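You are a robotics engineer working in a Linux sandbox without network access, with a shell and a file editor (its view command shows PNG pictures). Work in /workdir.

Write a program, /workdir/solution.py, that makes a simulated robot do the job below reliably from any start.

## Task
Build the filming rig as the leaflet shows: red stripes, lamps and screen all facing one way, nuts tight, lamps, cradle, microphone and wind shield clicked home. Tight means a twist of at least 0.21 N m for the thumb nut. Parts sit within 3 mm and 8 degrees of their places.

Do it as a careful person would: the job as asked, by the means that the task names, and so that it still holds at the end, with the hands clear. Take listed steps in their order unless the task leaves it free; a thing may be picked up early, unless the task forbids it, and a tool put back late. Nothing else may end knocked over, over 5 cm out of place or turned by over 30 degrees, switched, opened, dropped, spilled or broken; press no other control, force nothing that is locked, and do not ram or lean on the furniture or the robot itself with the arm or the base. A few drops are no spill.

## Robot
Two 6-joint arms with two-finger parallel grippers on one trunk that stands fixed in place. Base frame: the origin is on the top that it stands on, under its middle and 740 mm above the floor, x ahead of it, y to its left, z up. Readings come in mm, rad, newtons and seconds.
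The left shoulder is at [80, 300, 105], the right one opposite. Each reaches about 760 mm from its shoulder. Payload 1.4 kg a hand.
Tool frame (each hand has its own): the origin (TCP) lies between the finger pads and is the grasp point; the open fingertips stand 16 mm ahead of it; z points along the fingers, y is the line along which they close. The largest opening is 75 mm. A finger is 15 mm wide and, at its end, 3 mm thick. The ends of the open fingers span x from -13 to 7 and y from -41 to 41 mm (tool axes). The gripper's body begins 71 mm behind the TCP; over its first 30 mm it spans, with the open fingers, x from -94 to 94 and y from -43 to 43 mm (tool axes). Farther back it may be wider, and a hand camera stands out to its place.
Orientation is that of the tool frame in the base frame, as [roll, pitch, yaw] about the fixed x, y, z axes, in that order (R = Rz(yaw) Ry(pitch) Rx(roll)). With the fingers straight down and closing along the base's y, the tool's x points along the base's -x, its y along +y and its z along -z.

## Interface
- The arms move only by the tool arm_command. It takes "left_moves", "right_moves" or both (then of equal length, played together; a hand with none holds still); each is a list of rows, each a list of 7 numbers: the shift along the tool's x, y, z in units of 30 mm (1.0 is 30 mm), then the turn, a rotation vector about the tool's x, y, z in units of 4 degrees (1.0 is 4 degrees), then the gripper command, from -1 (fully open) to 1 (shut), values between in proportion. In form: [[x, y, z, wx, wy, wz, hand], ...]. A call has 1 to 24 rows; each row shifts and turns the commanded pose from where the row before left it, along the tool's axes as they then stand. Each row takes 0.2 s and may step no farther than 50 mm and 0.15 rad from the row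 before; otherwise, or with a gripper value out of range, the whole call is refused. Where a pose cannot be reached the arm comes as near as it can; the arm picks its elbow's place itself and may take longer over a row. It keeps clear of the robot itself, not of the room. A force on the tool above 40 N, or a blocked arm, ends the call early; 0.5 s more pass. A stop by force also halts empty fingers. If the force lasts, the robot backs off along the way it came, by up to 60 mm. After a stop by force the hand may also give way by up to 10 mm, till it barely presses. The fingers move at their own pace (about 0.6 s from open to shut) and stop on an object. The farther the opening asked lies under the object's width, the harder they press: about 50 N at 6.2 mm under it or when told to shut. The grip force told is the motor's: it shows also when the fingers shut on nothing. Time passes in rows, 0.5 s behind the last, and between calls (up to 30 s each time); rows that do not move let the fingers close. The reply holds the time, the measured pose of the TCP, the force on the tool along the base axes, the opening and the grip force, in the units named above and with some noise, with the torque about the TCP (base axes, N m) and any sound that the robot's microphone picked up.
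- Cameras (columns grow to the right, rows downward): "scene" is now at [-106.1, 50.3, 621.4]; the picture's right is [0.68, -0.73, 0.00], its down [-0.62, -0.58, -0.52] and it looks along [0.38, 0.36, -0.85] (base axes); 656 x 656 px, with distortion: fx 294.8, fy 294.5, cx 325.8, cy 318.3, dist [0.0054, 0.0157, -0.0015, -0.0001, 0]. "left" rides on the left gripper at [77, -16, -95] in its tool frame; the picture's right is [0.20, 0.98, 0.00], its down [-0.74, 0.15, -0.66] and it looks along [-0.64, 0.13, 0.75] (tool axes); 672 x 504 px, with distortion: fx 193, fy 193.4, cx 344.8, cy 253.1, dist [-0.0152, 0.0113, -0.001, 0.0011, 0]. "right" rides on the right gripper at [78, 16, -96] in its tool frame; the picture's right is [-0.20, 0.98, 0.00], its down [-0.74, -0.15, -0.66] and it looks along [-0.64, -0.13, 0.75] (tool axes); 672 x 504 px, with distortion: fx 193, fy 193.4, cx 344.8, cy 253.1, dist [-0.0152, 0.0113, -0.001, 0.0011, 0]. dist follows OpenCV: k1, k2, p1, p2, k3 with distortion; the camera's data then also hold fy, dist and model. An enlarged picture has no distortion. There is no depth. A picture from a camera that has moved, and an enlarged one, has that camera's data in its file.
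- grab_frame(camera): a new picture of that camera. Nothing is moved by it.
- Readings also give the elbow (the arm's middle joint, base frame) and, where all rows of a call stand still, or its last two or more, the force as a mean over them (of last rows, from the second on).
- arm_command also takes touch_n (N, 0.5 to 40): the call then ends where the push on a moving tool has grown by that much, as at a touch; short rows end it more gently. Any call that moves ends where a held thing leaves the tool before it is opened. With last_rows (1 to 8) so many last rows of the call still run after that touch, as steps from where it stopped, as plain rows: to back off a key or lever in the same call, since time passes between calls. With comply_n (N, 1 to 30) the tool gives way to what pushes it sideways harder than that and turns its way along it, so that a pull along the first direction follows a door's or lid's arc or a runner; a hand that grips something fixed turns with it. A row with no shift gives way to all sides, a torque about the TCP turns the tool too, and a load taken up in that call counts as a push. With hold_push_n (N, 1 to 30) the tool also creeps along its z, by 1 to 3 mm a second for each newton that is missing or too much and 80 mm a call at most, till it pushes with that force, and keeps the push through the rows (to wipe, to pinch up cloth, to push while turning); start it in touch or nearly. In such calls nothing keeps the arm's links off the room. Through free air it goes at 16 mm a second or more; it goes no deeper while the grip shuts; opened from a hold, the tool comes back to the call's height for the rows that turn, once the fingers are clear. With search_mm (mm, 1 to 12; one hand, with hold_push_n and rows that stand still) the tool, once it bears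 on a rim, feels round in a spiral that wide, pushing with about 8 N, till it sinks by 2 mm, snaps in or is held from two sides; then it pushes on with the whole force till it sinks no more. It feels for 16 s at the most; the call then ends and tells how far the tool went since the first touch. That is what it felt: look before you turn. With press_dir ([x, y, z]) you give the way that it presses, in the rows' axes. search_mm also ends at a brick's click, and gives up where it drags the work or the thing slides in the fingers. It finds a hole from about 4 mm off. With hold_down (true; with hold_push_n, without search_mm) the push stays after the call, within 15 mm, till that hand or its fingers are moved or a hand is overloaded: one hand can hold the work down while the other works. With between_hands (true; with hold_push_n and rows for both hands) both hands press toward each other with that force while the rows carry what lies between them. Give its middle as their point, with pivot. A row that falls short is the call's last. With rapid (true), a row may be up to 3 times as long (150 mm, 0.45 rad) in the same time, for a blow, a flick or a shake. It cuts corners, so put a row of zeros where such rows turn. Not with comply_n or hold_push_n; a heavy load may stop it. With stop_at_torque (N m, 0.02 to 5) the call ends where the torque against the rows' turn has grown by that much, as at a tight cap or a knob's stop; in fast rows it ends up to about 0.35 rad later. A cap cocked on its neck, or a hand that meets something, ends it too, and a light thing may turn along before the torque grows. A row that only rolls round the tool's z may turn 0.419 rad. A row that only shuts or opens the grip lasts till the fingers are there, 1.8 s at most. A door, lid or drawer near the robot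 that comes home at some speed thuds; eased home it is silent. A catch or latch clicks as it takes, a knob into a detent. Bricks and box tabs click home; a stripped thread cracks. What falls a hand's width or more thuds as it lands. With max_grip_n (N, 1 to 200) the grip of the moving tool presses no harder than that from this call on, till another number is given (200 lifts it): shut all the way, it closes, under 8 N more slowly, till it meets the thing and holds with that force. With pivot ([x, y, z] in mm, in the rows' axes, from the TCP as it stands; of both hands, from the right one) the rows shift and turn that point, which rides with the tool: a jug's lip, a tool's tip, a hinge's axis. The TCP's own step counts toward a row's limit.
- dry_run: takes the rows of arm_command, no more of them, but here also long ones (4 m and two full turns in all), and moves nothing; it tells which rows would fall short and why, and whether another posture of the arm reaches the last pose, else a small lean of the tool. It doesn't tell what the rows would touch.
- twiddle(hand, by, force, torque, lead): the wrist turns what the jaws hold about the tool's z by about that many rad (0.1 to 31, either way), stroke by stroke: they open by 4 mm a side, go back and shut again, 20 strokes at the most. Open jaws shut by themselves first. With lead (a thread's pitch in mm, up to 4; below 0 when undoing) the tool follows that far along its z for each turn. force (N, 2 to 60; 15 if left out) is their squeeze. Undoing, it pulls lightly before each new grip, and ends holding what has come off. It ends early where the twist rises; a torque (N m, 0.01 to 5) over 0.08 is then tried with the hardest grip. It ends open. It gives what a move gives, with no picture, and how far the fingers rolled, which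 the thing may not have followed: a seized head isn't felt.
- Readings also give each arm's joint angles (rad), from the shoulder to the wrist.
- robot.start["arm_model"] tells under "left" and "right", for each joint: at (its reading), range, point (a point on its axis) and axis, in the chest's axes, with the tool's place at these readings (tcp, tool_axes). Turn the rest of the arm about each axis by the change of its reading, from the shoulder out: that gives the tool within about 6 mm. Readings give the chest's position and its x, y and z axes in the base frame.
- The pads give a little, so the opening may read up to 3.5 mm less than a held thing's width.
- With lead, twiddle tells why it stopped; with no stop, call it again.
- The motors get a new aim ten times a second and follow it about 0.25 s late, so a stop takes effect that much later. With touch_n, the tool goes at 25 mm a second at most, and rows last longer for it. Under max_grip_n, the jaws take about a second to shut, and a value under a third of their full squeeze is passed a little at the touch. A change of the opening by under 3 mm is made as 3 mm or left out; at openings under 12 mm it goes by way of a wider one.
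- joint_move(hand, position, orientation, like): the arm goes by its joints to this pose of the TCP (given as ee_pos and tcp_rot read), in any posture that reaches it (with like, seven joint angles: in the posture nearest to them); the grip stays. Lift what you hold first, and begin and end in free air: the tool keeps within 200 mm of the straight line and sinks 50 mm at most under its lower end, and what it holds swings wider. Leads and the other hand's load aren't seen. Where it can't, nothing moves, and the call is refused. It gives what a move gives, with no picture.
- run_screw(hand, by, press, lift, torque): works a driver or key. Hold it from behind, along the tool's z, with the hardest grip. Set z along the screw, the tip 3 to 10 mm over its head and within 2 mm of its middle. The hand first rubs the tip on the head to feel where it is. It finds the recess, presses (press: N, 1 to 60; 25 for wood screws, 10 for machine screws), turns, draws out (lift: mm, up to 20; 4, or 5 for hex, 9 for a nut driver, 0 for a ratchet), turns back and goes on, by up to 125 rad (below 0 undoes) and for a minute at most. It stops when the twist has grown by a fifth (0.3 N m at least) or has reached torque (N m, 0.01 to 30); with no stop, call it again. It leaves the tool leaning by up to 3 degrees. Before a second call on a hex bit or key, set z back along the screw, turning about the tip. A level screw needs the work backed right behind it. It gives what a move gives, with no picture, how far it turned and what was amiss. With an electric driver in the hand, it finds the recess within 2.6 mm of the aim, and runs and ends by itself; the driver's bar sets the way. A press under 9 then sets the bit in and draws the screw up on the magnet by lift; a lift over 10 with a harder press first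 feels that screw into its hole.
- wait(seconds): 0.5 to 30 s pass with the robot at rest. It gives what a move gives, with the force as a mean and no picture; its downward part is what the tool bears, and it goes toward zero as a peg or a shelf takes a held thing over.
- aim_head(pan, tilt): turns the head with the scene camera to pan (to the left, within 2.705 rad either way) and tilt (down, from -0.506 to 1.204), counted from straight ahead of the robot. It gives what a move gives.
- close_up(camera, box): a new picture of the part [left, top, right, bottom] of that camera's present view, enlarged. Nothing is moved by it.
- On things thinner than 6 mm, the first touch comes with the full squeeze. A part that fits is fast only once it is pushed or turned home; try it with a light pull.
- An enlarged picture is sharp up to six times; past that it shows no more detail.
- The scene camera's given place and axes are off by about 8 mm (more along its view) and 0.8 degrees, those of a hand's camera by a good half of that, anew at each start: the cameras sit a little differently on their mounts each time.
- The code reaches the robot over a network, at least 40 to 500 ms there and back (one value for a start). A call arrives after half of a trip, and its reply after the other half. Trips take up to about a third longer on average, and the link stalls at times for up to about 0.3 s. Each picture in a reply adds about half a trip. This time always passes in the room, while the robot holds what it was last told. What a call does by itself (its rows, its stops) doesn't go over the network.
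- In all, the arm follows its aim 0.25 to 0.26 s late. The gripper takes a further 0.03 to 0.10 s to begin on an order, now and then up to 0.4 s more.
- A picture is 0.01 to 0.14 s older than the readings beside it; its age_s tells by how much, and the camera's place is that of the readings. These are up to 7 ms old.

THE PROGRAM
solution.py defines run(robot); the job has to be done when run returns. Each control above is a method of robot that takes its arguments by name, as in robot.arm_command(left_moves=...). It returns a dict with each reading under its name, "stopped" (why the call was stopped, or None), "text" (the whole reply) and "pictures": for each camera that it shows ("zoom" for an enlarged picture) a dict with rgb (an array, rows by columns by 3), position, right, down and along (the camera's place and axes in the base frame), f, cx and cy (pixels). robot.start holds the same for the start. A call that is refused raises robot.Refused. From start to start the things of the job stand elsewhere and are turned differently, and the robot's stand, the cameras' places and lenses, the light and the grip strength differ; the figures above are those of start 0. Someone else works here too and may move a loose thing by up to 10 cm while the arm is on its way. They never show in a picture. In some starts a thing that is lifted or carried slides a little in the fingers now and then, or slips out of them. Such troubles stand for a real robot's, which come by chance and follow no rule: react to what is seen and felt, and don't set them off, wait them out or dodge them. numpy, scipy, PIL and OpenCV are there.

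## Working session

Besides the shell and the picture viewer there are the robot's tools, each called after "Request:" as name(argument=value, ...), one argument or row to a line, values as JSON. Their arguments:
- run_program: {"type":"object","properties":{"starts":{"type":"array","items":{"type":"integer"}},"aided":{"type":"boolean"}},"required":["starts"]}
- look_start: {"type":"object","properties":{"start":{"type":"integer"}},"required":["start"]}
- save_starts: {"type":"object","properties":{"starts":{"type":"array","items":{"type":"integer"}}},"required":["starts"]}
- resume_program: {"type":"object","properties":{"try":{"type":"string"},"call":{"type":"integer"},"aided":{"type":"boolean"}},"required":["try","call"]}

Start 0 reads:
time_s: 0.0
left_ee_pos: [397.0, 296.5, 118.8]
left_tcp_rot: [-3.133, -0.019, 3.141]
left_force: [0.3, 0.4, 0.9]
left_torque: [-0.02, 0.04, -0.02]
left_finger_gap: 75.0
left_grasp_force: 0.0
left_joint angles: [0.005, 0.447, 0.0, 1.304, 1.41, 1.562, 0.005]
left_elbow: [193.9, 299.1, 343.0]
right_ee_pos: [398.5, -296.4, 118.9]
right_tcp_rot: [3.136, -0.031, 3.14]
right_force: [0.2, 0.8, 0.3]
right_torque: [0.02, -0.02, 0.0]
right_finger_gap: 75.0
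right_grasp_force: 0.0
right_joint angles: [0.007, 0.464, 0.0, 1.279, 1.428, 1.566, 0.009]
right_elbow: [197.8, -298.8, 341.0]
chest position: [0.0, -0.0, 105.0]
chest axes: [[1.0, 0.0, 0.0], [0.0, 1.0, 0.0], [0.0, 0.0, 1.0]]
head pan, tilt: [0.75, 1.021]
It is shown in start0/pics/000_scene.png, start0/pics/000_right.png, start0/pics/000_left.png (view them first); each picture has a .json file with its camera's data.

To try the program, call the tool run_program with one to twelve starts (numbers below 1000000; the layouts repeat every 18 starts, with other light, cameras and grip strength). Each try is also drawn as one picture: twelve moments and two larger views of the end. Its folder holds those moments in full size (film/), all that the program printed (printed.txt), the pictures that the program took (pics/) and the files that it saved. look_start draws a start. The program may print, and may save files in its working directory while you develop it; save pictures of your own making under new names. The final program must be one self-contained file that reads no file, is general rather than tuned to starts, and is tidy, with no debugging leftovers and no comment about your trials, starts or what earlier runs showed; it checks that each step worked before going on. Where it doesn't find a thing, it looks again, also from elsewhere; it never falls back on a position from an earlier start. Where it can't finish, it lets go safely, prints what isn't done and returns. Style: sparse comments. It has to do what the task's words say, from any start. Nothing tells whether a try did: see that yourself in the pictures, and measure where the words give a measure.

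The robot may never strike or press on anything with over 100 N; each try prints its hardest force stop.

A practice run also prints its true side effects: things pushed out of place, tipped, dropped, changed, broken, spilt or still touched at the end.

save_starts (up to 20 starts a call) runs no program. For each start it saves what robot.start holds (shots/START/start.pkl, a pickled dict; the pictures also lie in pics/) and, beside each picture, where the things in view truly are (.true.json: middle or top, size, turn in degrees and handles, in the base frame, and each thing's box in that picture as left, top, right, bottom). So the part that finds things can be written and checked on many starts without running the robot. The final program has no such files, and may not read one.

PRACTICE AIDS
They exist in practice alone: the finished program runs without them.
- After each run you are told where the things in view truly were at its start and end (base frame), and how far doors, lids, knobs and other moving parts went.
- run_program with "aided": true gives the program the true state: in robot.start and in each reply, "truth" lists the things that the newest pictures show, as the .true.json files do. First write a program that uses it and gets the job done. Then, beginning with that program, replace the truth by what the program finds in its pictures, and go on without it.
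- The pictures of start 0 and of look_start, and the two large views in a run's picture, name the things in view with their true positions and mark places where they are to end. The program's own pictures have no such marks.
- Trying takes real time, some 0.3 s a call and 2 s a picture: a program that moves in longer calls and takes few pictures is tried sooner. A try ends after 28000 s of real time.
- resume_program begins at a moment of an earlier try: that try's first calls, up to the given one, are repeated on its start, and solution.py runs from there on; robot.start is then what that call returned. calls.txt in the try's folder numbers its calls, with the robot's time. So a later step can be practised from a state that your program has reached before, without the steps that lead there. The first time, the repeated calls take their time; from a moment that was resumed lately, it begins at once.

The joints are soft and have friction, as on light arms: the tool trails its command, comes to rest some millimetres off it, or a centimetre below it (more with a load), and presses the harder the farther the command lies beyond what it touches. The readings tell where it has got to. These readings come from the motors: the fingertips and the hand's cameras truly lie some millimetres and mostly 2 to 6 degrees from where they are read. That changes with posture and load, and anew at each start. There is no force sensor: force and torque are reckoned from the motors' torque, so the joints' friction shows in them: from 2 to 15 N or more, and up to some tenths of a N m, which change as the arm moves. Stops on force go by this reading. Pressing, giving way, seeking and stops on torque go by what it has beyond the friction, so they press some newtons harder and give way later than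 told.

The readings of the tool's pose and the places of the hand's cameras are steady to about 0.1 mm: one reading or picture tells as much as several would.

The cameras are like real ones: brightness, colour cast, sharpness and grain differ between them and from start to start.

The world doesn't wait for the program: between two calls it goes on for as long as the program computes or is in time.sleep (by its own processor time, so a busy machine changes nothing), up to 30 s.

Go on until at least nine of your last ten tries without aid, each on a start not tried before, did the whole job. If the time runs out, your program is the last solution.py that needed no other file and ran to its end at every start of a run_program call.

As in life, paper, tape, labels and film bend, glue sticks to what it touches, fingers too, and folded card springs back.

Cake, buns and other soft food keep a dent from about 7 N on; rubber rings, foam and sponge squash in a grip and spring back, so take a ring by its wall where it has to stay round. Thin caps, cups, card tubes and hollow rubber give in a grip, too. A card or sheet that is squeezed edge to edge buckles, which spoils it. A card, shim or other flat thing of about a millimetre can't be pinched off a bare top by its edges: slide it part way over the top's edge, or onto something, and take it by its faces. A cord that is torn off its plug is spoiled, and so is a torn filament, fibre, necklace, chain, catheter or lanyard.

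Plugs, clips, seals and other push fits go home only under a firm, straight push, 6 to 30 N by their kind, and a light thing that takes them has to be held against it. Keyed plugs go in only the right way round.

```bash
cd /workdir; ls -laR . | head -50; cat start0/pics/*.json; nproc; free -g; python3 -c "import cv2, numpy, scipy; print(cv2.__version__, numpy.__version__, scipy.__version__)"
```

```text
.:
total 16
drwxr-xr-x  4 agent agent 4096 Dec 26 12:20 .
drwxr-xr-x 22 root  root  4096 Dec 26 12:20 ..
drwxr-xr-x  2 agent agent 4096 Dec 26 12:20 pics
drwxr-xr-x  3 agent agent 4096 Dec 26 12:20 start0

./pics:
total 8
drwxr-xr-x 2 agent agent 4096 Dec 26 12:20 .
drwxr-xr-x 4 agent agent 4096 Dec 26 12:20 ..

./start0:
total 12
drwxr-xr-x 3 agent agent 4096 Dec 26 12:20 .
drwxr-xr-x 4 agent agent 4096 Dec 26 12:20 ..
drwxr-xr-x 2 agent agent 4096 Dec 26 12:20 pics

./start0/pics:
total 1332
drwxr-xr-x 2 agent agent   4096 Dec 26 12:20 .
drwxr-xr-x 3 agent agent   4096 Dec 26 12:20 ..
-rw-r--r-- 1 agent agent    271 Jan  1  1970 000_left.json
-rw-r--r-- 1 agent agent 449735 Jan  1  1970 000_left.png
-rw-r--r-- 1 agent agent    275 Jan  1  1970 000_right.json
-rw-r--r-- 1 agent agent 387494 Jan  1  1970 000_right.png
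-rw-r--r-- 1 agent agent    271 Jan  1  1970 000_scene.json
-rw-r--r-- 1 agent agent 501385 Jan  1  1970 000_scene.png
{"position": [321.2, 281.6, 215.2], "right": [-0.2038, 0.979, -0.0052], "down": [0.7516, 0.1598, 0.64], "along": [0.6274, 0.1265, -0.7684], "f": 193.0, "cx": 344.8, "cy": 253.1, "fy": 193.4, "dist": [-0.0152, 0.0113, -0.001, 0.0011, 0], "model": "radial", "age_s": 0.051}{"position": [322.5, -279.7, 217.9], "right": [0.204, 0.9789, -0.0026], "down": [0.7596, -0.1566, 0.6313], "along": [0.6176, -0.1308, -0.7756], "f": 193.0, "cx": 344.8, "cy": 253.1, "fy": 193.4, "dist": [-0.0152, 0.0113, -0.001, 0.0011, 0], "model": "radial", "age_s": 0.024}{"position": [-106.1, 50.3, 621.4], "right": [0.682, -0.7314, 0.0], "down": [-0.6239, -0.5817, -0.5219], "along": [0.3817, 0.3559, -0.853], "f": 294.8, "cx": 325.8, "cy": 318.3, "fy": 294.5, "dist": [0.0054, 0.0157, -0.0015, -0.0001, 0], "model": "radial", "age_s": 0.04}2
               total        used        free      shared  buff/cache   available
Mem:               3           0           3           0           0           3
Swap:              0           0           0
4.12.0 2.3.5 1.16.1
```

View /workdir/start0/pics/000_scene.png

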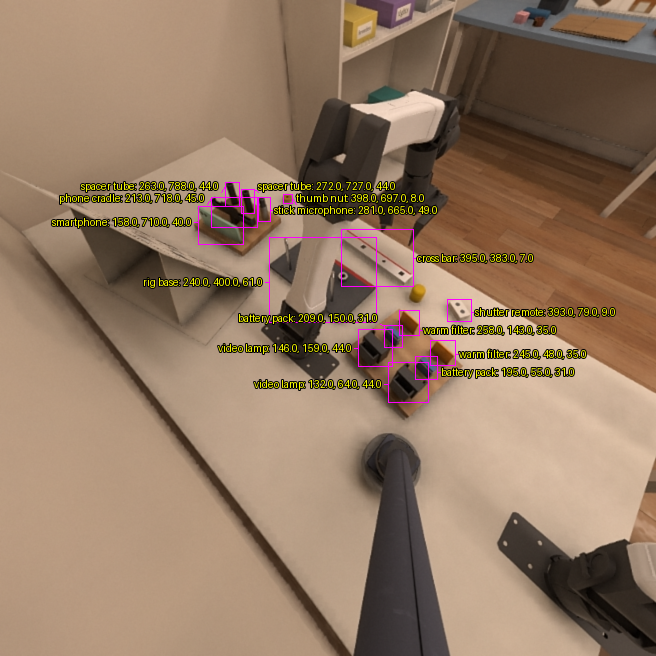

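View /workdir/start0/pics/000_right.png

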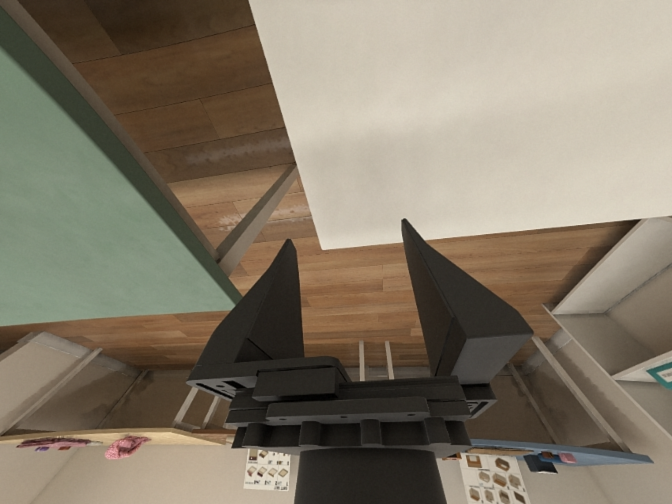

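View /workdir/start0/pics/000_left.png

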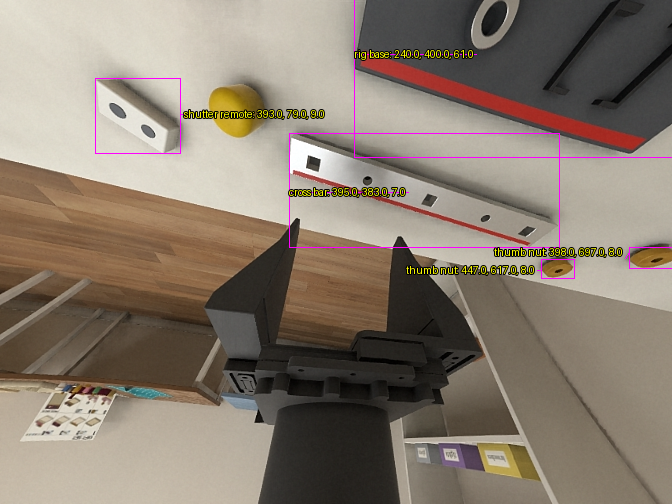

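Request:
save_starts(
  starts=[0,1,2,3,4,5,6,7,8,9,10,11,12,13,14,15,16,17],
)

```text
shots/0: start.pkl, pics/000_scene.true.json, pics/000_right.true.json, pics/000_left.true.json
shots/1: start.pkl, pics/000_scene.true.json, pics/000_right.true.json, pics/000_left.true.json
shots/2: start.pkl, pics/000_scene.true.json, pics/000_right.true.json, pics/000_left.true.json
shots/3: start.pkl, pics/000_scene.true.json, pics/000_right.true.json, pics/000_left.true.json
shots/4: start.pkl, pics/000_scene.true.json, pics/000_right.true.json, pics/000_left.true.json
shots/5: start.pkl, pics/000_scene.true.json, pics/000_right.true.json, pics/000_left.true.json
shots/6: start.pkl, pics/000_scene.true.json, pics/000_right.true.json, pics/000_left.true.json
shots/7: start.pkl, pics/000_scene.true.json, pics/000_right.true.json, pics/000_left.true.json
shots/8: start.pkl, pics/000_scene.true.json, pics/000_right.true.json, pics/000_left.true.json
shots/9: start.pkl, pics/000_scene.true.json, pics/000_right.true.json, pics/000_left.true.json
shots/10: start.pkl, pics/000_scene.true.json, pics/000_right.true.json, pics/000_left.true.json
shots/11: start.pkl, pics/000_scene.true.json, pics/000_right.true.json, pics/000_left.true.json
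shots/12: start.pkl, pics/000_scene.true.json, pics/000_right.true.json, pics/000_left.true.json
shots/13: start.pkl, pics/000_scene.true.json, pics/000_right.true.json, pics/000_left.true.json
shots/14: start.pkl, pics/000_scene.true.json, pics/000_right.true.json, pics/000_left.true.json
shots/15: start.pkl, pics/000_scene.true.json, pics/000_right.true.json, pics/000_left.true.json
shots/16: start.pkl, pics/000_scene.true.json, pics/000_right.true.json, pics/000_left.true.json
shots/17: start.pkl, pics/000_scene.true.json, pics/000_right.true.json, pics/000_left.true.json
```

Request:
look_start(
  start=1,
)

```text
time_s: 0.0
left_ee_pos: [399.3, 296.4, 110.6]
left_tcp_rot: [-3.135, -0.012, -3.14]
left_force: [0.6, -0.3, -0.5]
left_torque: [-0.04, -0.02, 0.02]
left_finger_gap: 75.0
left_grasp_force: 0.0
left_joint angles: [0.007, 0.447, 0.0, 1.335, 1.372, 1.564, 0.007]
left_elbow: [193.9, 299.0, 343.0]
right_ee_pos: [398.7, -296.4, 117.2]
right_tcp_rot: [3.136, -0.029, 3.141]
right_force: [0.0, -0.3, 0.3]
right_torque: [0.0, -0.01, 0.0]
right_finger_gap: 75.0
right_grasp_force: 0.1
right_joint angles: [0.007, 0.463, 0.0, 1.29, 1.419, 1.566, 0.007]
right_elbow: [198.0, -299.0, 341.0]
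chest position: [0.1, 0.0, 105.1]
chest axes: [[1.0, 0.0, 0.0], [0.0, 1.0, 0.0], [0.0, 0.0, 1.0]]
head pan, tilt: [0.483, 0.918]
pictures: runs/002_start1/pics/000_scene.png, runs/002_start1/pics/000_right.png, runs/002_start1/pics/000_left.png
```

View /workdir/runs/002_start1/pics/000_scene.png

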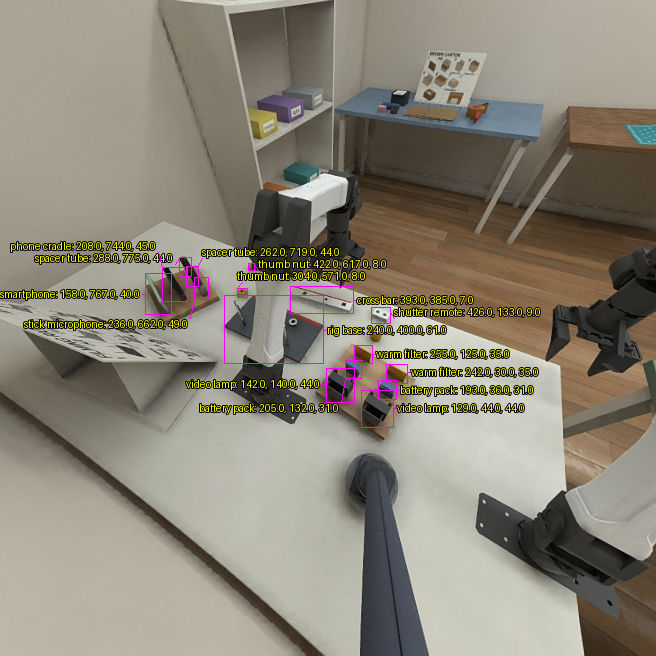

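```bash
cd /workdir; cat shots/0/pics/000_scene.true.json; echo; cat shots/0/pics/000_left.true.json; echo; python3 -c "
import pickle
d=pickle.load(open('shots/0/start.pkl','rb'))
for k,v in d.items():
    if k!='pictures': print(k,v)
print({k:{a:(b if a!='rgb' else b.shape) for a,b in v.items()} for k,v in d['pictures'].items()})
"
```

```text
{"time_s": 0.0, "things": [{"name": "rig base", "centre": [240.0, 400.0, 61.0], "size": [260.0, 140.0, 122.0], "yaw": 90.0, "tilt": 0, "foot_top_z": [0.0, 122.0], "box": [269, 237, 376, 322]}, {"name": "cross bar", "centre": [395.0, 383.0, 7.0], "size": [320.0, 36.0, 14.0], "yaw": 87.0, "tilt": 0, "foot_top_z": [0.0, 14.0], "box": [341, 229, 413, 286]}, {"name": "spacer tube", "centre": [272.0, 727.0, 44.0], "size": [22.0, 22.0, 80.0], "yaw": 98.0, "tilt": 0, "foot_top_z": [4.0, 84.0], "box": [241, 189, 254, 213]}, {"name": "battery pack", "centre": [195.0, 55.0, 31.0], "size": [36.0, 12.0, 54.0], "yaw": 82.0, "tilt": 0, "foot_top_z": [4.0, 58.0], "box": [415, 356, 437, 379]}, {"name": "warm filter", "centre": [245.0, 48.0, 35.0], "size": [46.0, 4.0, 62.0], "yaw": 82.0, "tilt": 0, "foot_top_z": [4.0, 66.0], "box": [430, 340, 455, 365]}, {"name": "spacer tube", "centre": [263.0, 788.0, 44.0], "size": [22.0, 22.0, 80.0], "yaw": 98.0, "tilt": 0, "foot_top_z": [4.0, 84.0], "box": [225, 182, 239, 206]}, {"name": "battery pack", "centre": [209.0, 150.0, 31.0], "size": [36.0, 12.0, 54.0], "yaw": 82.0, "tilt": 0, "foot_top_z": [4.0, 58.0], "box": [384, 325, 402, 347]}, {"name": "warm filter", "centre": [258.0, 143.0, 35.0], "size": [46.0, 4.0, 62.0], "yaw": 82.0, "tilt": 0, "foot_top_z": [4.0, 66.0], "box": [399, 310, 419, 335]}, {"name": "smartphone", "centre": [158.0, 710.0, 40.0], "size": [147.0, 9.0, 71.0], "yaw": 98.0, "tilt": 0, "foot_top_z":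 [4.0, 75.0], "box": [198, 206, 243, 244]}, {"name": "shutter remote", "centre": [393.0, 79.0, 9.0], "size": [50.0, 30.0, 18.0], "yaw": 61.0, "tilt": 0, "foot_top_z": [0.0, 18.0], "box": [447, 299, 471, 321]}, {"name": "thumb nut", "centre": [447.0, 617.0, 8.0], "size": [30.0, 30.0, 15.0], "yaw": 83.0, "tilt": 0, "foot_top_z": [0.0, 15.0]}, {"name": "video lamp", "centre": [132.0, 64.0, 44.0], "size": [54.0, 44.0, 72.0], "yaw": 82.0, "tilt": 0, "foot_top_z": [8.0, 80.0], "box": [388, 362, 428, 402]}, {"name": "thumb nut", "centre": [398.0, 697.0, 8.0], "size": [30.0, 30.0, 15.0], "yaw": 105.0, "tilt": 0, "foot_top_z": [0.0, 15.0], "box": [283, 194, 292, 203]}, {"name": "video lamp", "centre": [146.0, 159.0, 44.0], "size": [54.0, 44.0, 72.0], "yaw": 82.0, "tilt": 0, "foot_top_z": [8.0, 80.0], "box": [358, 329, 392, 366]}, {"name": "phone cradle", "centre": [213.0, 718.0, 45.0], "size": [156.0, 20.0, 74.0], "yaw": 98.0, "tilt": 0, "foot_top_z": [8.0, 82.0], "box": [211, 197, 257, 227]}, {"name": "stick microphone", "centre": [281.0, 665.0, 49.0], "size": [22.0, 22.0, 81.0], "yaw": 98.0, "tilt": 0, "foot_top_z": [8.0, 89.0], "box": [258, 197, 270, 221]}]}
{"time_s": 0.0, "things": [{"name": "rig base", "centre": [240.0, 400.0, 61.0], "size": [260.0, 140.0, 122.0], "yaw": 90.0, "tilt": 0, "foot_top_z": [0.0, 122.0], "box": [354, -45, 739, 157]}, {"name": "cross bar", "centre": [395.0, 383.0, 7.0], "size": [320.0, 36.0, 14.0], "yaw": 87.0, "tilt": 0, "foot_top_z": [0.0, 14.0], "box": [289, 133, 559, 247]}, {"name": "spacer tube", "centre": [272.0, 727.0, 44.0], "size": [22.0, 22.0, 80.0], "yaw": 98.0, "tilt": 0, "foot_top_z": [4.0, 84.0]}, {"name": "battery pack", "centre": [195.0, 55.0, 31.0], "size": [36.0, 12.0, 54.0], "yaw": 82.0, "tilt": 0, "foot_top_z": [4.0, 58.0]}, {"name":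 "warm filter", "centre": [245.0, 48.0, 35.0], "size": [46.0, 4.0, 62.0], "yaw": 82.0, "tilt": 0, "foot_top_z": [4.0, 66.0]}, {"name": "spacer tube", "centre": [263.0, 788.0, 44.0], "size": [22.0, 22.0, 80.0], "yaw": 98.0, "tilt": 0, "foot_top_z": [4.0, 84.0]}, {"name": "battery pack", "centre": [209.0, 150.0, 31.0], "size": [36.0, 12.0, 54.0], "yaw": 82.0, "tilt": 0, "foot_top_z": [4.0, 58.0]}, {"name": "warm filter", "centre": [258.0, 143.0, 35.0], "size": [46.0, 4.0, 62.0], "yaw": 82.0, "tilt": 0, "foot_top_z": [4.0, 66.0]}, {"name": "smartphone", "centre": [158.0, 710.0, 40.0], "size": [147.0, 9.0, 71.0], "yaw": 98.0, "tilt": 0, "foot_top_z": [4.0, 75.0]}, {"name": "shutter remote", "centre": [393.0, 79.0, 9.0], "size": [50.0, 30.0, 18.0], "yaw": 61.0, "tilt": 0, "foot_top_z": [0.0, 18.0], "box": [95, 78, 180, 153]}, {"name": "thumb nut", "centre": [447.0, 617.0, 8.0], "size": [30.0, 30.0, 15.0], "yaw": 83.0, "tilt": 0, "foot_top_z": [0.0, 15.0], "box": [541, 259, 574, 278]}, {"name": "video lamp", "centre": [132.0, 64.0, 44.0], "size": [54.0, 44.0, 72.0], "yaw": 82.0, "tilt": 0, "foot_top_z": [8.0, 80.0]}, {"name": "thumb nut", "centre": [398.0, 697.0, 8.0], "size": [30.0, 30.0, 15.0], "yaw": 105.0, "tilt": 0, "foot_top_z": [0.0, 15.0], "box": [629, 247, 679, 268]}, {"name": "video lamp", "centre": [146.0, 159.0, 44.0], "size": [54.0, 44.0, 72.0], "yaw": 82.0, "tilt": 0, "foot_top_z": [8.0, 80.0]}, {"name": "phone cradle", "centre": [213.0, 718.0, 45.0], "size": [156.0, 20.0, 74.0], "yaw": 98.0, "tilt": 0, "foot_top_z": [8.0, 82.0]}, {"name": "stick microphone", "centre": [281.0, 665.0, 49.0], "size": [22.0, 22.0, 81.0], "yaw": 98.0, "tilt": 0, "foot_top_z": [8.0, 89.0]}]}
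stopped None
text time_s: 0.0
left_ee_pos: [397.0, 296.5, 118.8]
left_tcp_rot: [-3.133, -0.019, 3.141]
left_force: [0.3, 0.4, 0.9]
left_torque: [-0.02, 0.04, -0.02]
left_finger_gap: 75.0
left_grasp_force: 0.0
left_joint angles: [0.005, 0.447, 0.0, 1.304, 1.41, 1.562, 0.005]
left_elbow: [193.9, 299.1, 343.0]
right_ee_pos: [398.5, -296.4, 118.9]
right_tcp_rot: [3.136, -0.031, 3.14]
right_force: [0.2, 0.8, 0.3]
right_torque: [0.02, -0.02, 0.0]
right_finger_gap: 75.0
right_grasp_force: 0.0
right_joint angles: [0.007, 0.464, 0.0, 1.279, 1.428, 1.566, 0.009]
right_elbow: [197.8, -298.8, 341.0]
chest position: [0.0, -0.0, 105.0]
chest axes: [[1.0, 0.0, 0.0], [0.0, 1.0, 0.0], [0.0, 0.0, 1.0]]
head pan, tilt: [0.75, 1.021]
time_s 0.0
left_ee_pos [397.0, 296.5, 118.8]
left_tcp_rot [-3.133, -0.019, 3.141]
left_force [0.3, 0.4, 0.9]
left_torque [-0.02, 0.04, -0.02]
left_finger_gap 75.0
left_grasp_force 0.0
left_joint angles [0.005, 0.447, 0.0, 1.304, 1.41, 1.562, 0.005]
left_elbow [193.9, 299.1, 343.0]
right_ee_pos [398.5, -296.4, 118.9]
right_tcp_rot [3.136, -0.031, 3.14]
right_force [0.2, 0.8, 0.3]
right_torque [0.02, -0.02, 0.0]
right_finger_gap 75.0
right_grasp_force 0.0
right_joint angles [0.007, 0.464, 0.0, 1.279, 1.428, 1.566, 0.009]
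right_elbow [197.8, -298.8, 341.0]
chest position [0.0, -0.0, 105.0]
chest axes [[1.0, 0.0, 0.0], [0.0, 1.0, 0.0], [0.0, 0.0, 1.0]]
head pan, tilt [0.75, 1.021]
arm_model {'left': {'at': [0.00593, 0.44611, 0.0, 1.30446, 1.41005, 1.5619, 0.00576], 'range': [[-2.58309, 3.01942], [-1.53589, 2.05949], [0.0, 0.0], [0.03491, 3.05433], [-1.53589, 1.53589], [0.03491, 3.10669], [-2.05949, 2.05949]], 'point': [[60.0, 300.0, -40.9], [80.0, 299.9, 0.0], [80.0, 299.9, 0.0], [193.9, 299.2, 238.2], [445.7, 297.7, 253.5], [483.8, 297.5, 178.7], [443.6, 297.4, 144.2]], 'axis': [[0.0, 0.0, -1.0], [0.006, 1.0, 0.0], [0.0, 0.0, 0.0], [0.006, 1.0, 0.0], [0.006, 1.0, 0.0], [0.9998, -0.006, -0.0189], [0.0189, 0.0087, 0.9998]], 'slides': [False, False, False, False, False, False, False], 'tcp': [397.1, 296.3, 14.0], 'tool_axes': [[-0.9998, 0.0001, 0.0189], [0.0, 1.0, -0.0087], [-0.0189, -0.0087, -0.9998]]}, 'right': {'at': [0.00698, 0.46478, 0.0, 1.28002, 1.42838, 1.56539, 0.00873], 'range': [[-2.58309, 3.01942], [-1.53589, 2.05949], [0.0, 0.0], [0.03491, 3.05433], [-1.53589, 1.53589], [0.03491, 3.10669], [-2.05949, 2.05949]], 'point': [[60.0, -300.0, -40.9], [80.0, -299.8, 0.0], [80.0, -299.8, 0.0], [198.3, -299.0, 236.0], [450.0, -297.3, 252.7], [487.2, -297.0, 177.5], [446.6, -297.1, 143.5]], 'axis': [[0.0, 0.0, 1.0], [-0.0069, 1.0, 0.0], [0.0, 0.0, 0.0], [-0.0069, 1.0, 0.0], [-0.0069, 1.0, 0.0], [-0.9995, -0.0069, 0.0315], [-0.0315, 0.0051, -0.9995]], 'slides': [False, False, False, False, False, False, False], 'tcp': [398.5, -296.4, 13.9], 'tool_axes': [[-0.9995, 0.0018, 0.0315], [0.0019, 1.0, 0.0051], [-0.0315, 0.0051, -0.9995]]}}
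{'scene': {'position': array([-106.1,   50.3,  621.4]), 'right': array([ 0.682 , -0.7314,  0.    ]), 'down': array([-0.6239, -0.5817, -0.5219]), 'along': array([ 0.3817,  0.3559, -0.853 ]), 'f': 294.8, 'cx': 325.8, 'cy': 318.3, 'fy': 294.5, 'dist': array([ 0.0054,  0.0157, -0.0015, -0.0001,  0.    ]), 'model': 'radial', 'age_s': 0.04, 'rgb': (656, 656, 3)}, 'right': {'position': array([ 322.5, -279.7,  217.9]), 'right': array([ 0.204 ,  0.9789, -0.0026]), 'down': array([ 0.7596, -0.1566,  0.6313]), 'along': array([ 0.6176, -0.1308, -0.7756]), 'f': 193.0, 'cx': 344.8, 'cy': 253.1, 'fy': 193.4, 'dist': array([-0.0152,  0.0113, -0.001 ,  0.0011,  0.    ]), 'model': 'radial', 'age_s': 0.024, 'rgb': (504, 672, 3)}, 'left': {'position': array([321.2, 281.6, 215.2]), 'right': array([-0.2038,  0.979 , -0.0052]), 'down': array([0.7516, 0.1598, 0.64  ]), 'along': array([ 0.6274,  0.1265, -0.7684]), 'f': 193.0, 'cx': 344.8, 'cy': 253.1, 'fy': 193.4, 'dist': array([-0.0152,  0.0113, -0.001 ,  0.0011,  0.    ]), 'model': 'radial', 'age_s': 0.051, 'rgb': (504, 672, 3)}}
```

```bash
cd /workdir; cat > lay.py <<'E'
import json,glob,pickle
for s in range(18):
    seen={}
    for c in ['scene','left','right']:
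        d=json.load(open(f'shots/{s}/pics/000_{c}.true.json'))
        for t in d['things']:
            seen[(t['name'],tuple(t['centre']))]=t
    d=pickle.load(open(f'shots/{s}/start.pkl','rb'))
    print('start',s,d['head pan, tilt'],d['pictures']['scene']['position'],d['pictures']['scene']['f'],d['pictures']['left']['f'],d['pictures']['left']['rgb'].shape, d['left_ee_pos'],d['right_ee_pos'])
    print('   ', '; '.join(f"{k[0]} {[int(x) for x in k[1]]} {int(t['yaw'])}" for k,t in sorted(seen.items())))
E
python3 lay.py
python3 -c "
from PIL import Image
for h in range(2):
    W=Image.new('RGB',(656*3,656*3))
    for i in range(9):
        W.paste(Image.open(f'shots/{h*9+i}/pics/000_scene.png'),(656*(i%3),656*(i//3)))
    W.save(f'pics/all{h}.png')
"
```

```text
start 0 [0.75, 1.021] [-106.1   50.3  621.4] 294.8 193.0 (504, 672, 3) [397.0, 296.5, 118.8] [398.5, -296.4, 118.9]
    battery pack [195, 55, 31] 82; battery pack [209, 150, 31] 82; cross bar [395, 383, 7] 87; phone cradle [213, 718, 45] 98; rig base [240, 400, 61] 90; shutter remote [393, 79, 9] 61; smartphone [158, 710, 40] 98; spacer tube [263, 788, 44] 98; spacer tube [272, 727, 44] 98; stick microphone [281, 665, 49] 98; thumb nut [398, 697, 8] 105; thumb nut [447, 617, 8] 83; video lamp [132, 64, 44] 82; video lamp [146, 159, 44] 82; warm filter [245, 48, 35] 82; warm filter [258, 143, 35] 82
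start 1 [0.483, 0.918] [-88.5  37.6 629.3] 259.9 193.0 (504, 672, 3) [399.3, 296.4, 110.6] [398.7, -296.4, 117.2]
    battery pack [193, 36, 31] 83; battery pack [205, 132, 31] 83; cross bar [393, 385, 7] 97; phone cradle [208, 744, 45] 65; rig base [240, 400, 61] 90; shutter remote [426, 133, 9] 88; smartphone [158, 767, 40] 65; spacer tube [262, 719, 44] 65; spacer tube [288, 775, 44] 65; stick microphone [236, 662, 49] 65; thumb nut [304, 571, 8] 108; thumb nut [422, 617, 8] 104; video lamp [129, 44, 44] 83; video lamp [142, 140, 44] 83; warm filter [242, 30, 35] 83; warm filter [255, 125, 35] 83
start 2 [0.579, 1.058] [-100.5   38.9  618.8] 347.0 193.0 (504, 672, 3) [399.1, 296.2, 101.4] [398.7, -296.2, 119.0]
    battery pack [190, 14, 31] 93; battery pack [195, -82, 31] 93; cross bar [406, 304, 7] 95; phone cradle [204, 593, 45] 98; rig base [240, 300, 61] 90; shutter remote [408, 3, 9] 126; smartphone [149, 585, 40] 98; spacer tube [255, 662, 44] 98; spacer tube [263, 601, 44] 98; stick microphone [272, 539, 49] 98; thumb nut [393, 589, 8] 110; thumb nut [412, 511, 8] 68; video lamp [126, 11, 44] 93; video lamp [132, -85, 44] 93; warm filter [240, 17, 35] 93; warm filter [245, -79, 35] 93
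start 3 [0.712, 1.031] [-104.8   47.7  620.6] 251.0 193.0 (504, 672, 3) [397.7, 296.2, 117.0] [396.1, -297.0, 124.0]
    battery pack [200, 204, 31] 92; battery pack [203, 108, 31] 92; cross bar [406, 391, 7] 74; phone cradle [190, 720, 45] 76; rig base [240, 400, 61] 90; shutter remote [345, 73, 9] 92; smartphone [137, 734, 40] 76; spacer tube [248, 705, 44] 76; spacer tube [264, 765, 44] 76; stick microphone [233, 645, 49] 76; thumb nut [341, 686, 8] 119; thumb nut [384, 620, 8] 124; video lamp [136, 203, 44] 92; video lamp [139, 107, 44] 92; warm filter [250, 206, 35] 92; warm filter [253, 110, 35] 92
start 4 [0.546, 1.051] [-98.8  37.2 619.3] 302.2 193.0 (504, 672, 3) [394.5, 296.2, 112.8] [398.5, -296.8, 119.3]
    battery pack [205, -23, 31] 90; battery pack [205, 73, 31] 90; cross bar [363, 356, 7] 93; phone cradle [178, 679, 45] 92; rig base [240, 350, 61] 90; shutter remote [437, 62, 9] 70; smartphone [123, 677, 40] 92; spacer tube [235, 743, 44] 92; spacer tube [238, 681, 44] 92; stick microphone [240, 619, 49] 92; thumb nut [345, 557, 8] 108; thumb nut [363, 637, 8] 112; video lamp [141, -22, 44] 90; video lamp [141, 74, 44] 90; warm filter [255, -23, 35] 90; warm filter [255, 73, 35] 90
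start 5 [0.693, 0.935] [-98.6  51.  628. ] 260.7 193.0 (504, 672, 3) [398.6, 296.9, 115.7] [395.2, -296.5, 123.0]
    battery pack [223, 169, 31] 103; battery pack [245, 75, 31] 103; cross bar [385, 423, 7] 82; phone cradle [176, 679, 45] 94; rig base [240, 400, 61] 90; shutter remote [385, 83, 9] 114; smartphone [121, 676, 40] 94; spacer tube [232, 745, 44] 94; spacer tube [236, 683, 44] 94; stick microphone [240, 621, 49] 94; thumb nut [303, 653, 8] 94; thumb nut [374, 720, 8] 113; video lamp [161, 154, 44] 103; video lamp [183, 61, 44] 103; warm filter [272, 180, 35] 103; warm filter [294, 86, 35] 103
start 6 [0.567, 1.031] [-98.4  39.2 620.6] 292.6 193.0 (504, 672, 3) [396.4, 296.8, 112.4] [398.5, -296.5, 118.6]
    battery pack [206, 103, 31] 111; battery pack [240, 14, 31] 111; cross bar [402, 387, 7] 80; phone cradle [218, 720, 45] 79; rig base [240, 400, 61] 90; shutter remote [450, 165, 9] 90; smartphone [164, 731, 40] 79; spacer tube [277, 708, 44] 79; spacer tube [289, 769, 44] 79; stick microphone [265, 647, 49] 79; thumb nut [368, 629, 8] 67; thumb nut [424, 593, 8] 121; video lamp [146, 81, 44] 111; video lamp [180, -9, 44] 111; warm filter [252, 121, 35] 111; warm filter [287, 32, 35] 111
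start 7 [0.515, 0.942] [-91.   39.1 627.4] 341.1 193.0 (504, 672, 3) [399.0, 296.6, 103.3] [399.9, -296.4, 120.5]
    battery pack [235, -97, 31] 81; battery pack [250, -2, 31] 81; cross bar [413, 324, 7] 78; phone cradle [210, 564, 45] 98; rig base [240, 300, 61] 90; shutter remote [392, -2, 9] 100; smartphone [156, 556, 40] 98; spacer tube [261, 635, 44] 98; spacer tube [270, 573, 44] 98; stick microphone [279, 512, 49] 98; thumb nut [366, 522, 8] 80; thumb nut [436, 553, 8] 62; video lamp [172, -87, 44] 81; video lamp [187, 8, 44] 81; warm filter [285, -105, 35] 81; warm filter [300, -10, 35] 81
start 8 [0.538, 0.869] [-87.7  43.  633.3] 243.5 193.0 (504, 672, 3) [398.8, 296.2, 109.4] [397.5, -296.7, 122.2]
    battery pack [186, 142, 31] 119; battery pack [233, 59, 31] 119; cross bar [425, 402, 7] 85; phone cradle [212, 720, 45] 77; rig base [240, 400, 61] 90; shutter remote [369, 94, 9] 122; smartphone [159, 733, 40] 77; spacer tube [271, 707, 44] 77; spacer tube [285, 767, 44] 77; stick microphone [257, 646, 49] 77; thumb nut [272, 570, 8] 99; thumb nut [405, 716, 8] 60; video lamp [130, 111, 44] 119; video lamp [177, 27, 44] 119; warm filter [230, 167, 35] 119; warm filter [277, 83, 35] 119
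start 9 [0.602, 1.03] [-98.8  42.1 618.9] 281.1 193.0 (504, 672, 3) [397.5, 295.9, 117.6] [395.3, -297.2, 124.2]
    battery pack [230, 67, 31] 101; battery pack [247, -28, 31] 101; cross bar [409, 306, 7] 102; phone cradle [221, 617, 45] 73; rig base [240, 300, 61] 90; shutter remote [436, 58, 9] 126; smartphone [168, 633, 40] 73; spacer tube [278, 599, 44] 73; spacer tube [296, 659, 44] 73; stick microphone [261, 540, 49] 73; thumb nut [385, 555, 8] 125; thumb nut [445, 505, 8] 117; video lamp [167, 55, 44] 101; video lamp [185, -40, 44] 101; warm filter [279, 76, 35] 101; warm filter [297, -19, 35] 101
start 10 [0.593, 1.101] [-103.8   37.8  615.6] 333.4 193.0 (504, 672, 3) [397.0, 296.0, 112.1] [398.2, -296.5, 118.8]
    battery pack [172, 11, 31] 107; battery pack [200, -81, 31] 107; cross bar [373, 284, 7] 96; phone cradle [179, 591, 45] 88; rig base [240, 300, 61] 90; shutter remote [333, -42, 9] 68; smartphone [124, 594, 40] 88; spacer tube [239, 589, 44] 88; spacer tube [241, 651, 44] 88; stick microphone [236, 527, 49] 88; thumb nut [312, 574, 8] 62; thumb nut [389, 558, 8] 81; video lamp [111, -7, 44] 107; video lamp [139, -99, 44] 107; warm filter [220, 25, 35] 107; warm filter [248, -67, 35] 107
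start 11 [0.586, 0.997] [-97.   41.9 623.3] 300.6 193.0 (504, 672, 3) [397.2, 296.8, 104.9] [401.1, -296.4, 116.8]
    battery pack [172, 58, 31] 62; battery pack [218, 142, 31] 62; cross bar [396, 402, 7] 104; phone cradle [195, 700, 45] 82; rig base [240, 400, 61] 90; shutter remote [433, 179, 9] 90; smartphone [141, 708, 40] 82; spacer tube [254, 692, 44] 82; spacer tube [263, 753, 44] 82; stick microphone [246, 630, 49] 82; thumb nut [342, 639, 8] 54; thumb nut [446, 601, 8] 71; video lamp [116, 88, 44] 62; video lamp [161, 173, 44] 62; warm filter [216, 34, 35] 62; warm filter [261, 119, 35] 62
start 12 [0.586, 1.114] [-104.5   37.   614.8] 270.5 193.0 (504, 672, 3) [399.3, 296.3, 112.3] [397.8, -296.2, 119.5]
    battery pack [177, -83, 31] 78; battery pack [197, 11, 31] 78; cross bar [406, 294, 7] 94; phone cradle [226, 581, 45] 98; rig base [240, 300, 61] 90; shutter remote [364, -41, 9] 124; smartphone [172, 573, 40] 98; spacer tube [277, 651, 44] 98; spacer tube [285, 589, 44] 98; stick microphone [294, 528, 49] 98; thumb nut [393, 507, 8] 71; thumb nut [457, 577, 8] 96; video lamp [115, -70, 44] 78; video lamp [134, 24, 44] 78; warm filter [226, -93, 35] 78; warm filter [246, 1, 35] 78
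start 13 [0.572, 1.023] [-98.   39.9 621.3] 320.3 193.0 (504, 672, 3) [398.0, 296.3, 112.5] [398.1, -296.8, 119.0]
    battery pack [198, 82, 31] 91; battery pack [200, -14, 31] 91; cross bar [379, 334, 7] 85; phone cradle [196, 656, 45] 82; rig base [240, 350, 61] 90; shutter remote [411, 26, 9] 73; smartphone [142, 664, 40] 82; spacer tube [255, 648, 44] 82; spacer tube [264, 709, 44] 82; stick microphone [247, 587, 49] 82; thumb nut [355, 567, 8] 105; thumb nut [394, 670, 8] 80; video lamp [134, 81, 44] 91; video lamp [136, -15, 44] 91; warm filter [247, 83, 35] 91; warm filter [250, -13, 35] 91
start 14 [0.482, 1.061] [-97.1  32.8 618.5] 326.6 193.0 (504, 672, 3) [398.1, 296.2, 111.6] [399.3, -296.2, 118.2]
    battery pack [198, -70, 31] 65; battery pack [238, 17, 31] 65; cross bar [409, 283, 7] 103; phone cradle [224, 591, 45] 88; rig base [240, 300, 61] 90; shutter remote [432, -12, 9] 73; smartphone [169, 593, 40] 88; spacer tube [284, 589, 44] 88; spacer tube [286, 651, 44] 88; stick microphone [282, 527, 49] 88; thumb nut [357, 583, 8] 100; thumb nut [431, 478, 8] 116; video lamp [140, -44, 44] 65; video lamp [180, 44, 44] 65; warm filter [243, -91, 35] 65; warm filter [283, -4, 35] 65
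start 15 [0.623, 0.958] [-96.4  45.6 626.2] 273.2 193.0 (504, 672, 3) [397.9, 297.2, 112.0] [398.7, -296.3, 119.0]
    battery pack [173, -55, 31] 72; battery pack [203, 36, 31] 72; cross bar [418, 280, 7] 81; phone cradle [210, 568, 45] 93; rig base [240, 300, 61] 90; shutter remote [352, -18, 9] 61; smartphone [155, 565, 40] 93; spacer tube [267, 633, 44] 93; spacer tube [270, 571, 44] 93; stick microphone [273, 509, 49] 93; thumb nut [367, 479, 8] 88; thumb nut [415, 503, 8] 95; video lamp [112, -35, 44] 72; video lamp [142, 56, 44] 72; warm filter [220, -71, 35] 72; warm filter [251, 20, 35] 72
start 16 [0.67, 0.949] [-98.3  49.  626.9] 315.1 193.0 (504, 672, 3) [398.2, 296.2, 111.8] [398.2, -297.1, 118.0]
    battery pack [213, 142, 31] 105; battery pack [238, 49, 31] 105; cross bar [414, 421, 7] 93; phone cradle [185, 650, 45] 96; rig base [240, 400, 61] 90; shutter remote [379, 67, 9] 79; smartphone [130, 644, 40] 96; spacer tube [238, 717, 44] 96; spacer tube [244, 656, 44] 96; stick microphone [250, 594, 49] 96; thumb nut [350, 598, 8] 58; thumb nut [432, 624, 8] 114; video lamp [151, 125, 44] 105; video lamp [176, 33, 44] 105; warm filter [261, 155, 35] 105; warm filter [286, 62, 35] 105
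start 17 [0.508, 0.979] [-92.9  37.2 624.5] 267.6 193.0 (504, 672, 3) [397.5, 295.8, 105.1] [399.6, -296.5, 128.5]
    battery pack [205, 28, 31] 104; battery pack [228, -65, 31] 104; cross bar [390, 327, 7] 77; phone cradle [178, 638, 45] 80; rig base [240, 300, 61] 90; shutter remote [367, -29, 9] 90; smartphone [124, 647, 40] 80; spacer tube [237, 628, 44] 80; spacer tube [247, 689, 44] 80; stick microphone [227, 567, 49] 80; thumb nut [232, 485, 8] 111; thumb nut [333, 573, 8] 64; video lamp [143, 13, 44] 104; video lamp [166, -80, 44] 104; warm filter [253, 40, 35] 104; warm filter [276, -53, 35] 104
```

View /workdir/pics/all0.png

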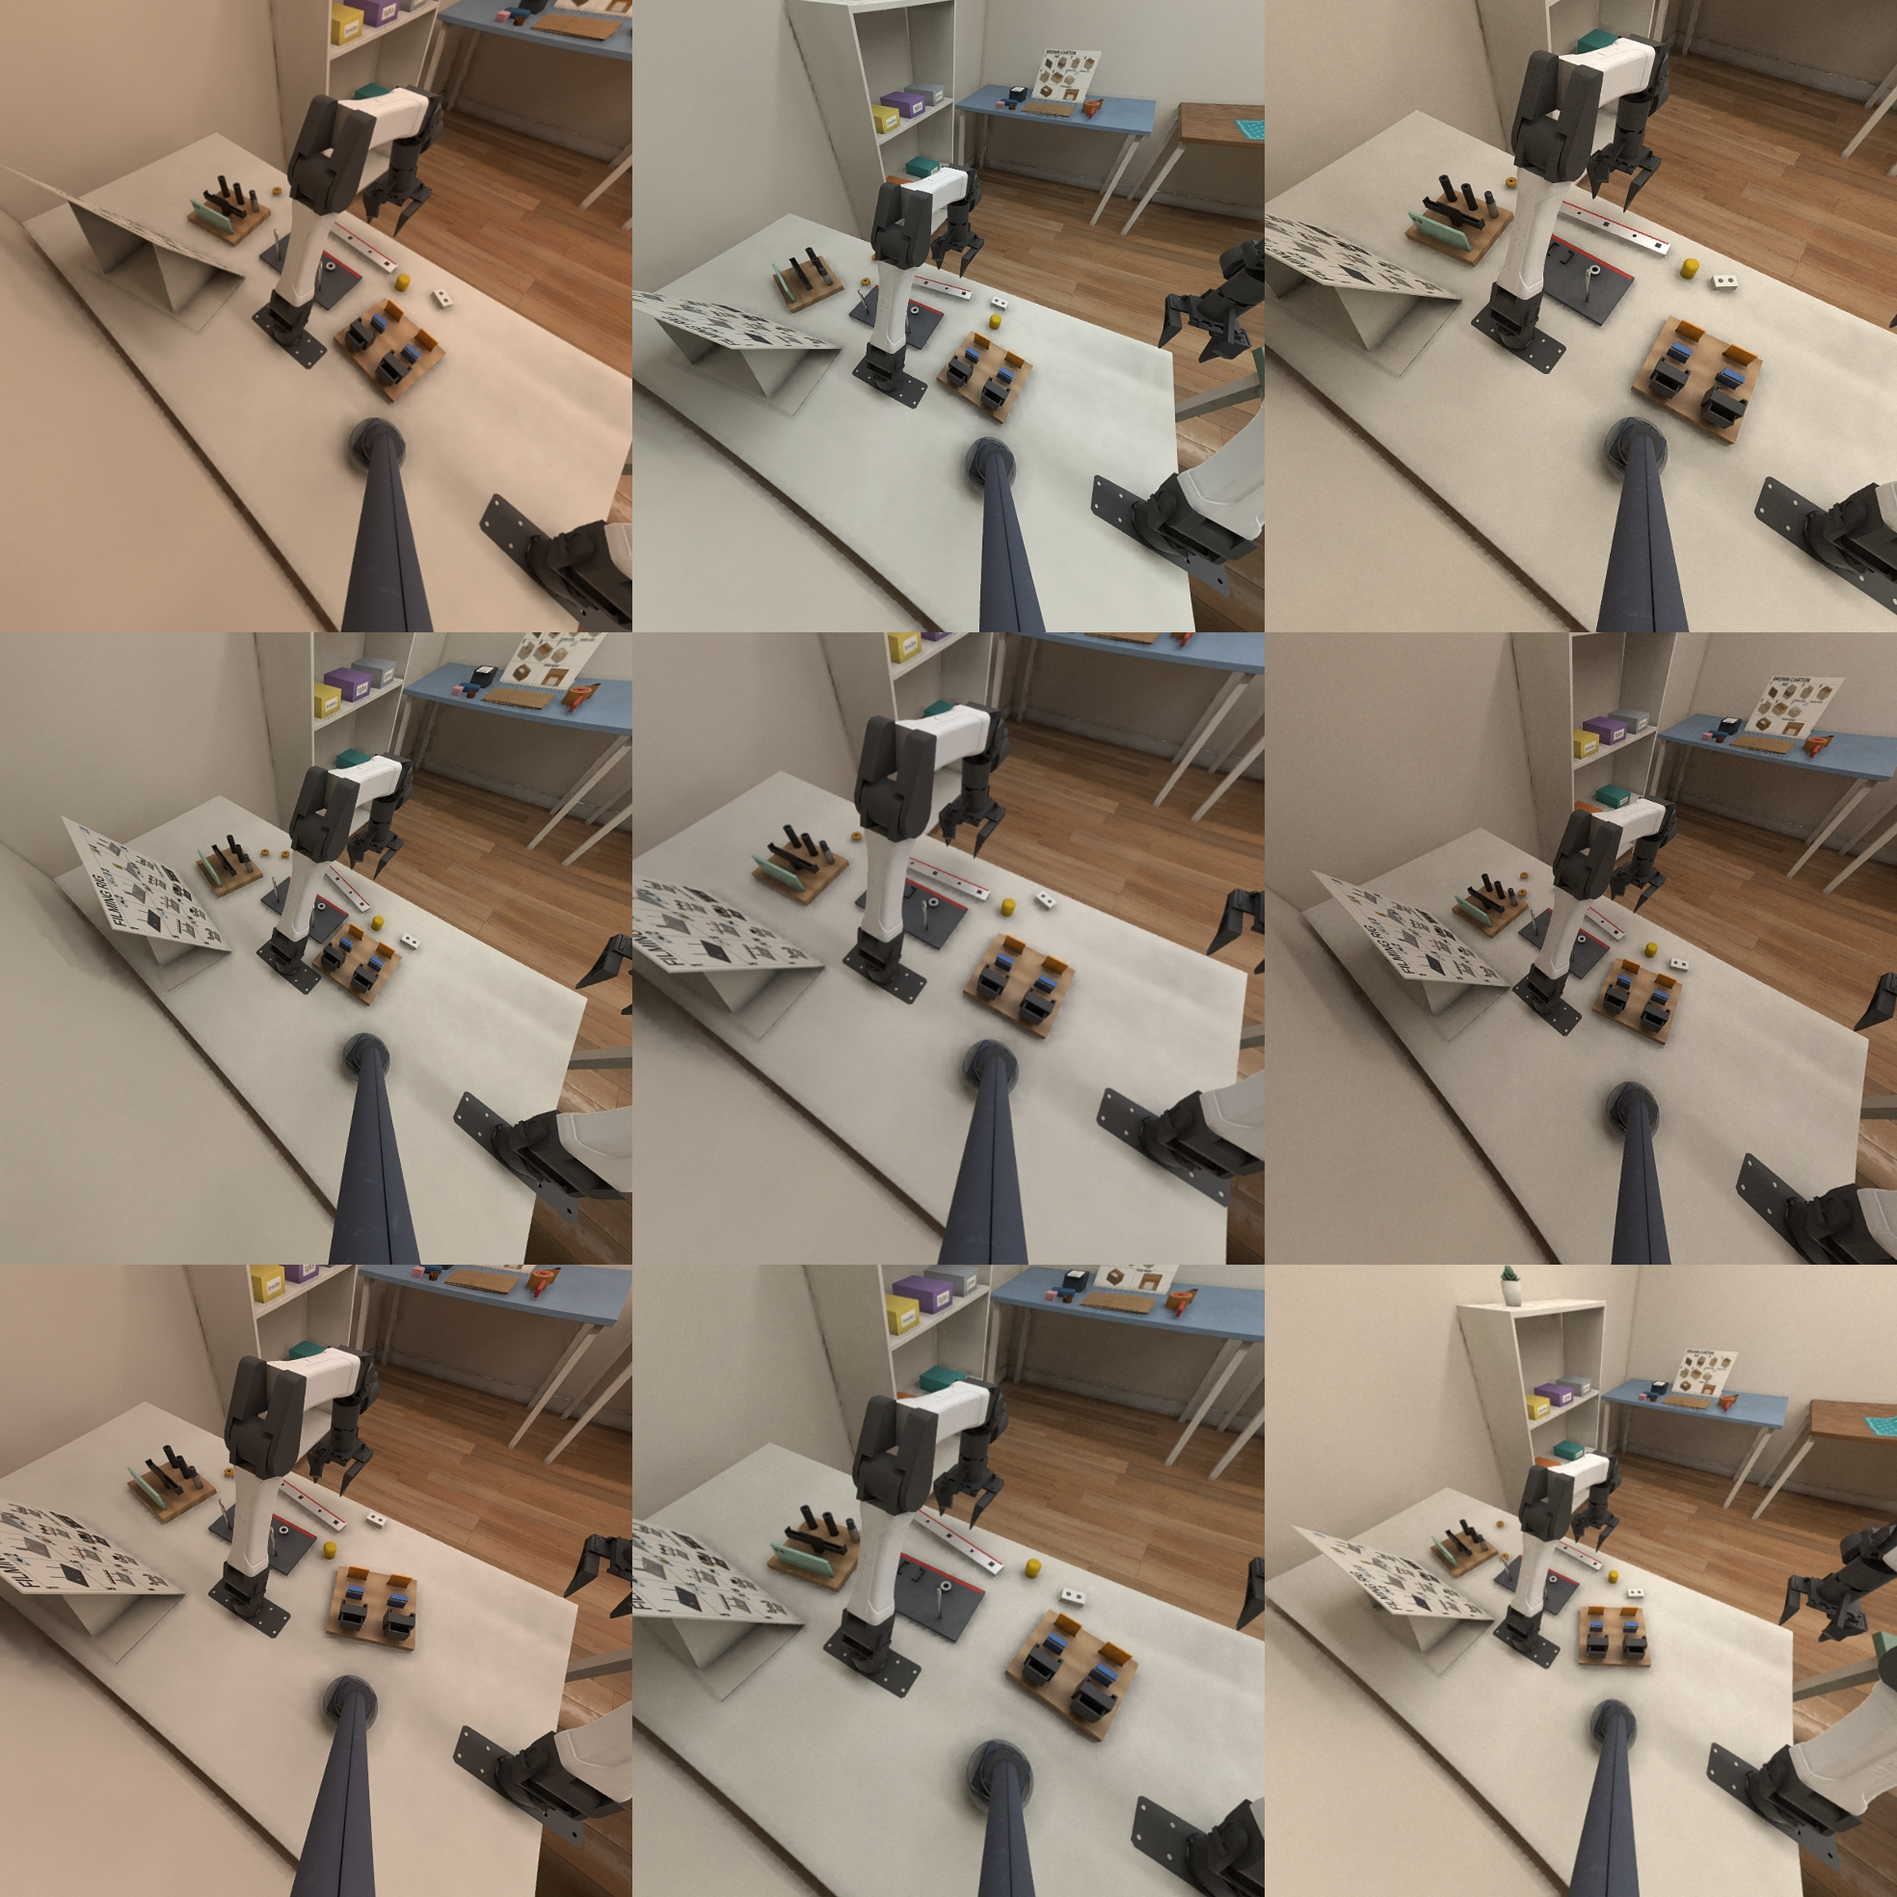

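```bash
cd /workdir; cat > solution.py <<'E'
import numpy as np, cv2
from scipy.spatial.transform import Rotation as Rot
def run(robot):
    def save(p,n): cv2.imwrite(n+'.png',p['rgb'][:,:,::-1])
    def jm(pos,yaw,pitch=0):
        R=Rot.from_euler('z',yaw,degrees=True)*Rot.from_euler('y',-pitch,degrees=True)*Rot.from_euler('xyz',[np.pi,0,np.pi])
        try:
            r=robot.joint_move(hand='left',position=list(pos),orientation=list(R.as_euler('xyz')))
            print(r['text'])
        except robot.Refused as e: print('refused',e)
    jm([350,350,250],0)
    jm([200,560,250],150,10)
    r=robot.grab_frame(camera='left'); print(r['text']); print(r.keys())
    r=robot.close_up(camera='left',box=[100,0,600,375]); print(r['text']); print({k:v for k,v in r['pictures']['zoom'].items() if k!='rgb'}, r['pictures']['zoom']['rgb'].shape)
    r=robot.aim_head(pan=1.4,tilt=0.8); print(r['text'], r['pictures'].keys())
    r=robot.grab_frame(camera='scene')
    r=robot.close_up(camera='scene',box=[200,200,450,450]);print(r['pictures']['zoom']['rgb'].shape)
E
```

```text
(no output)
```

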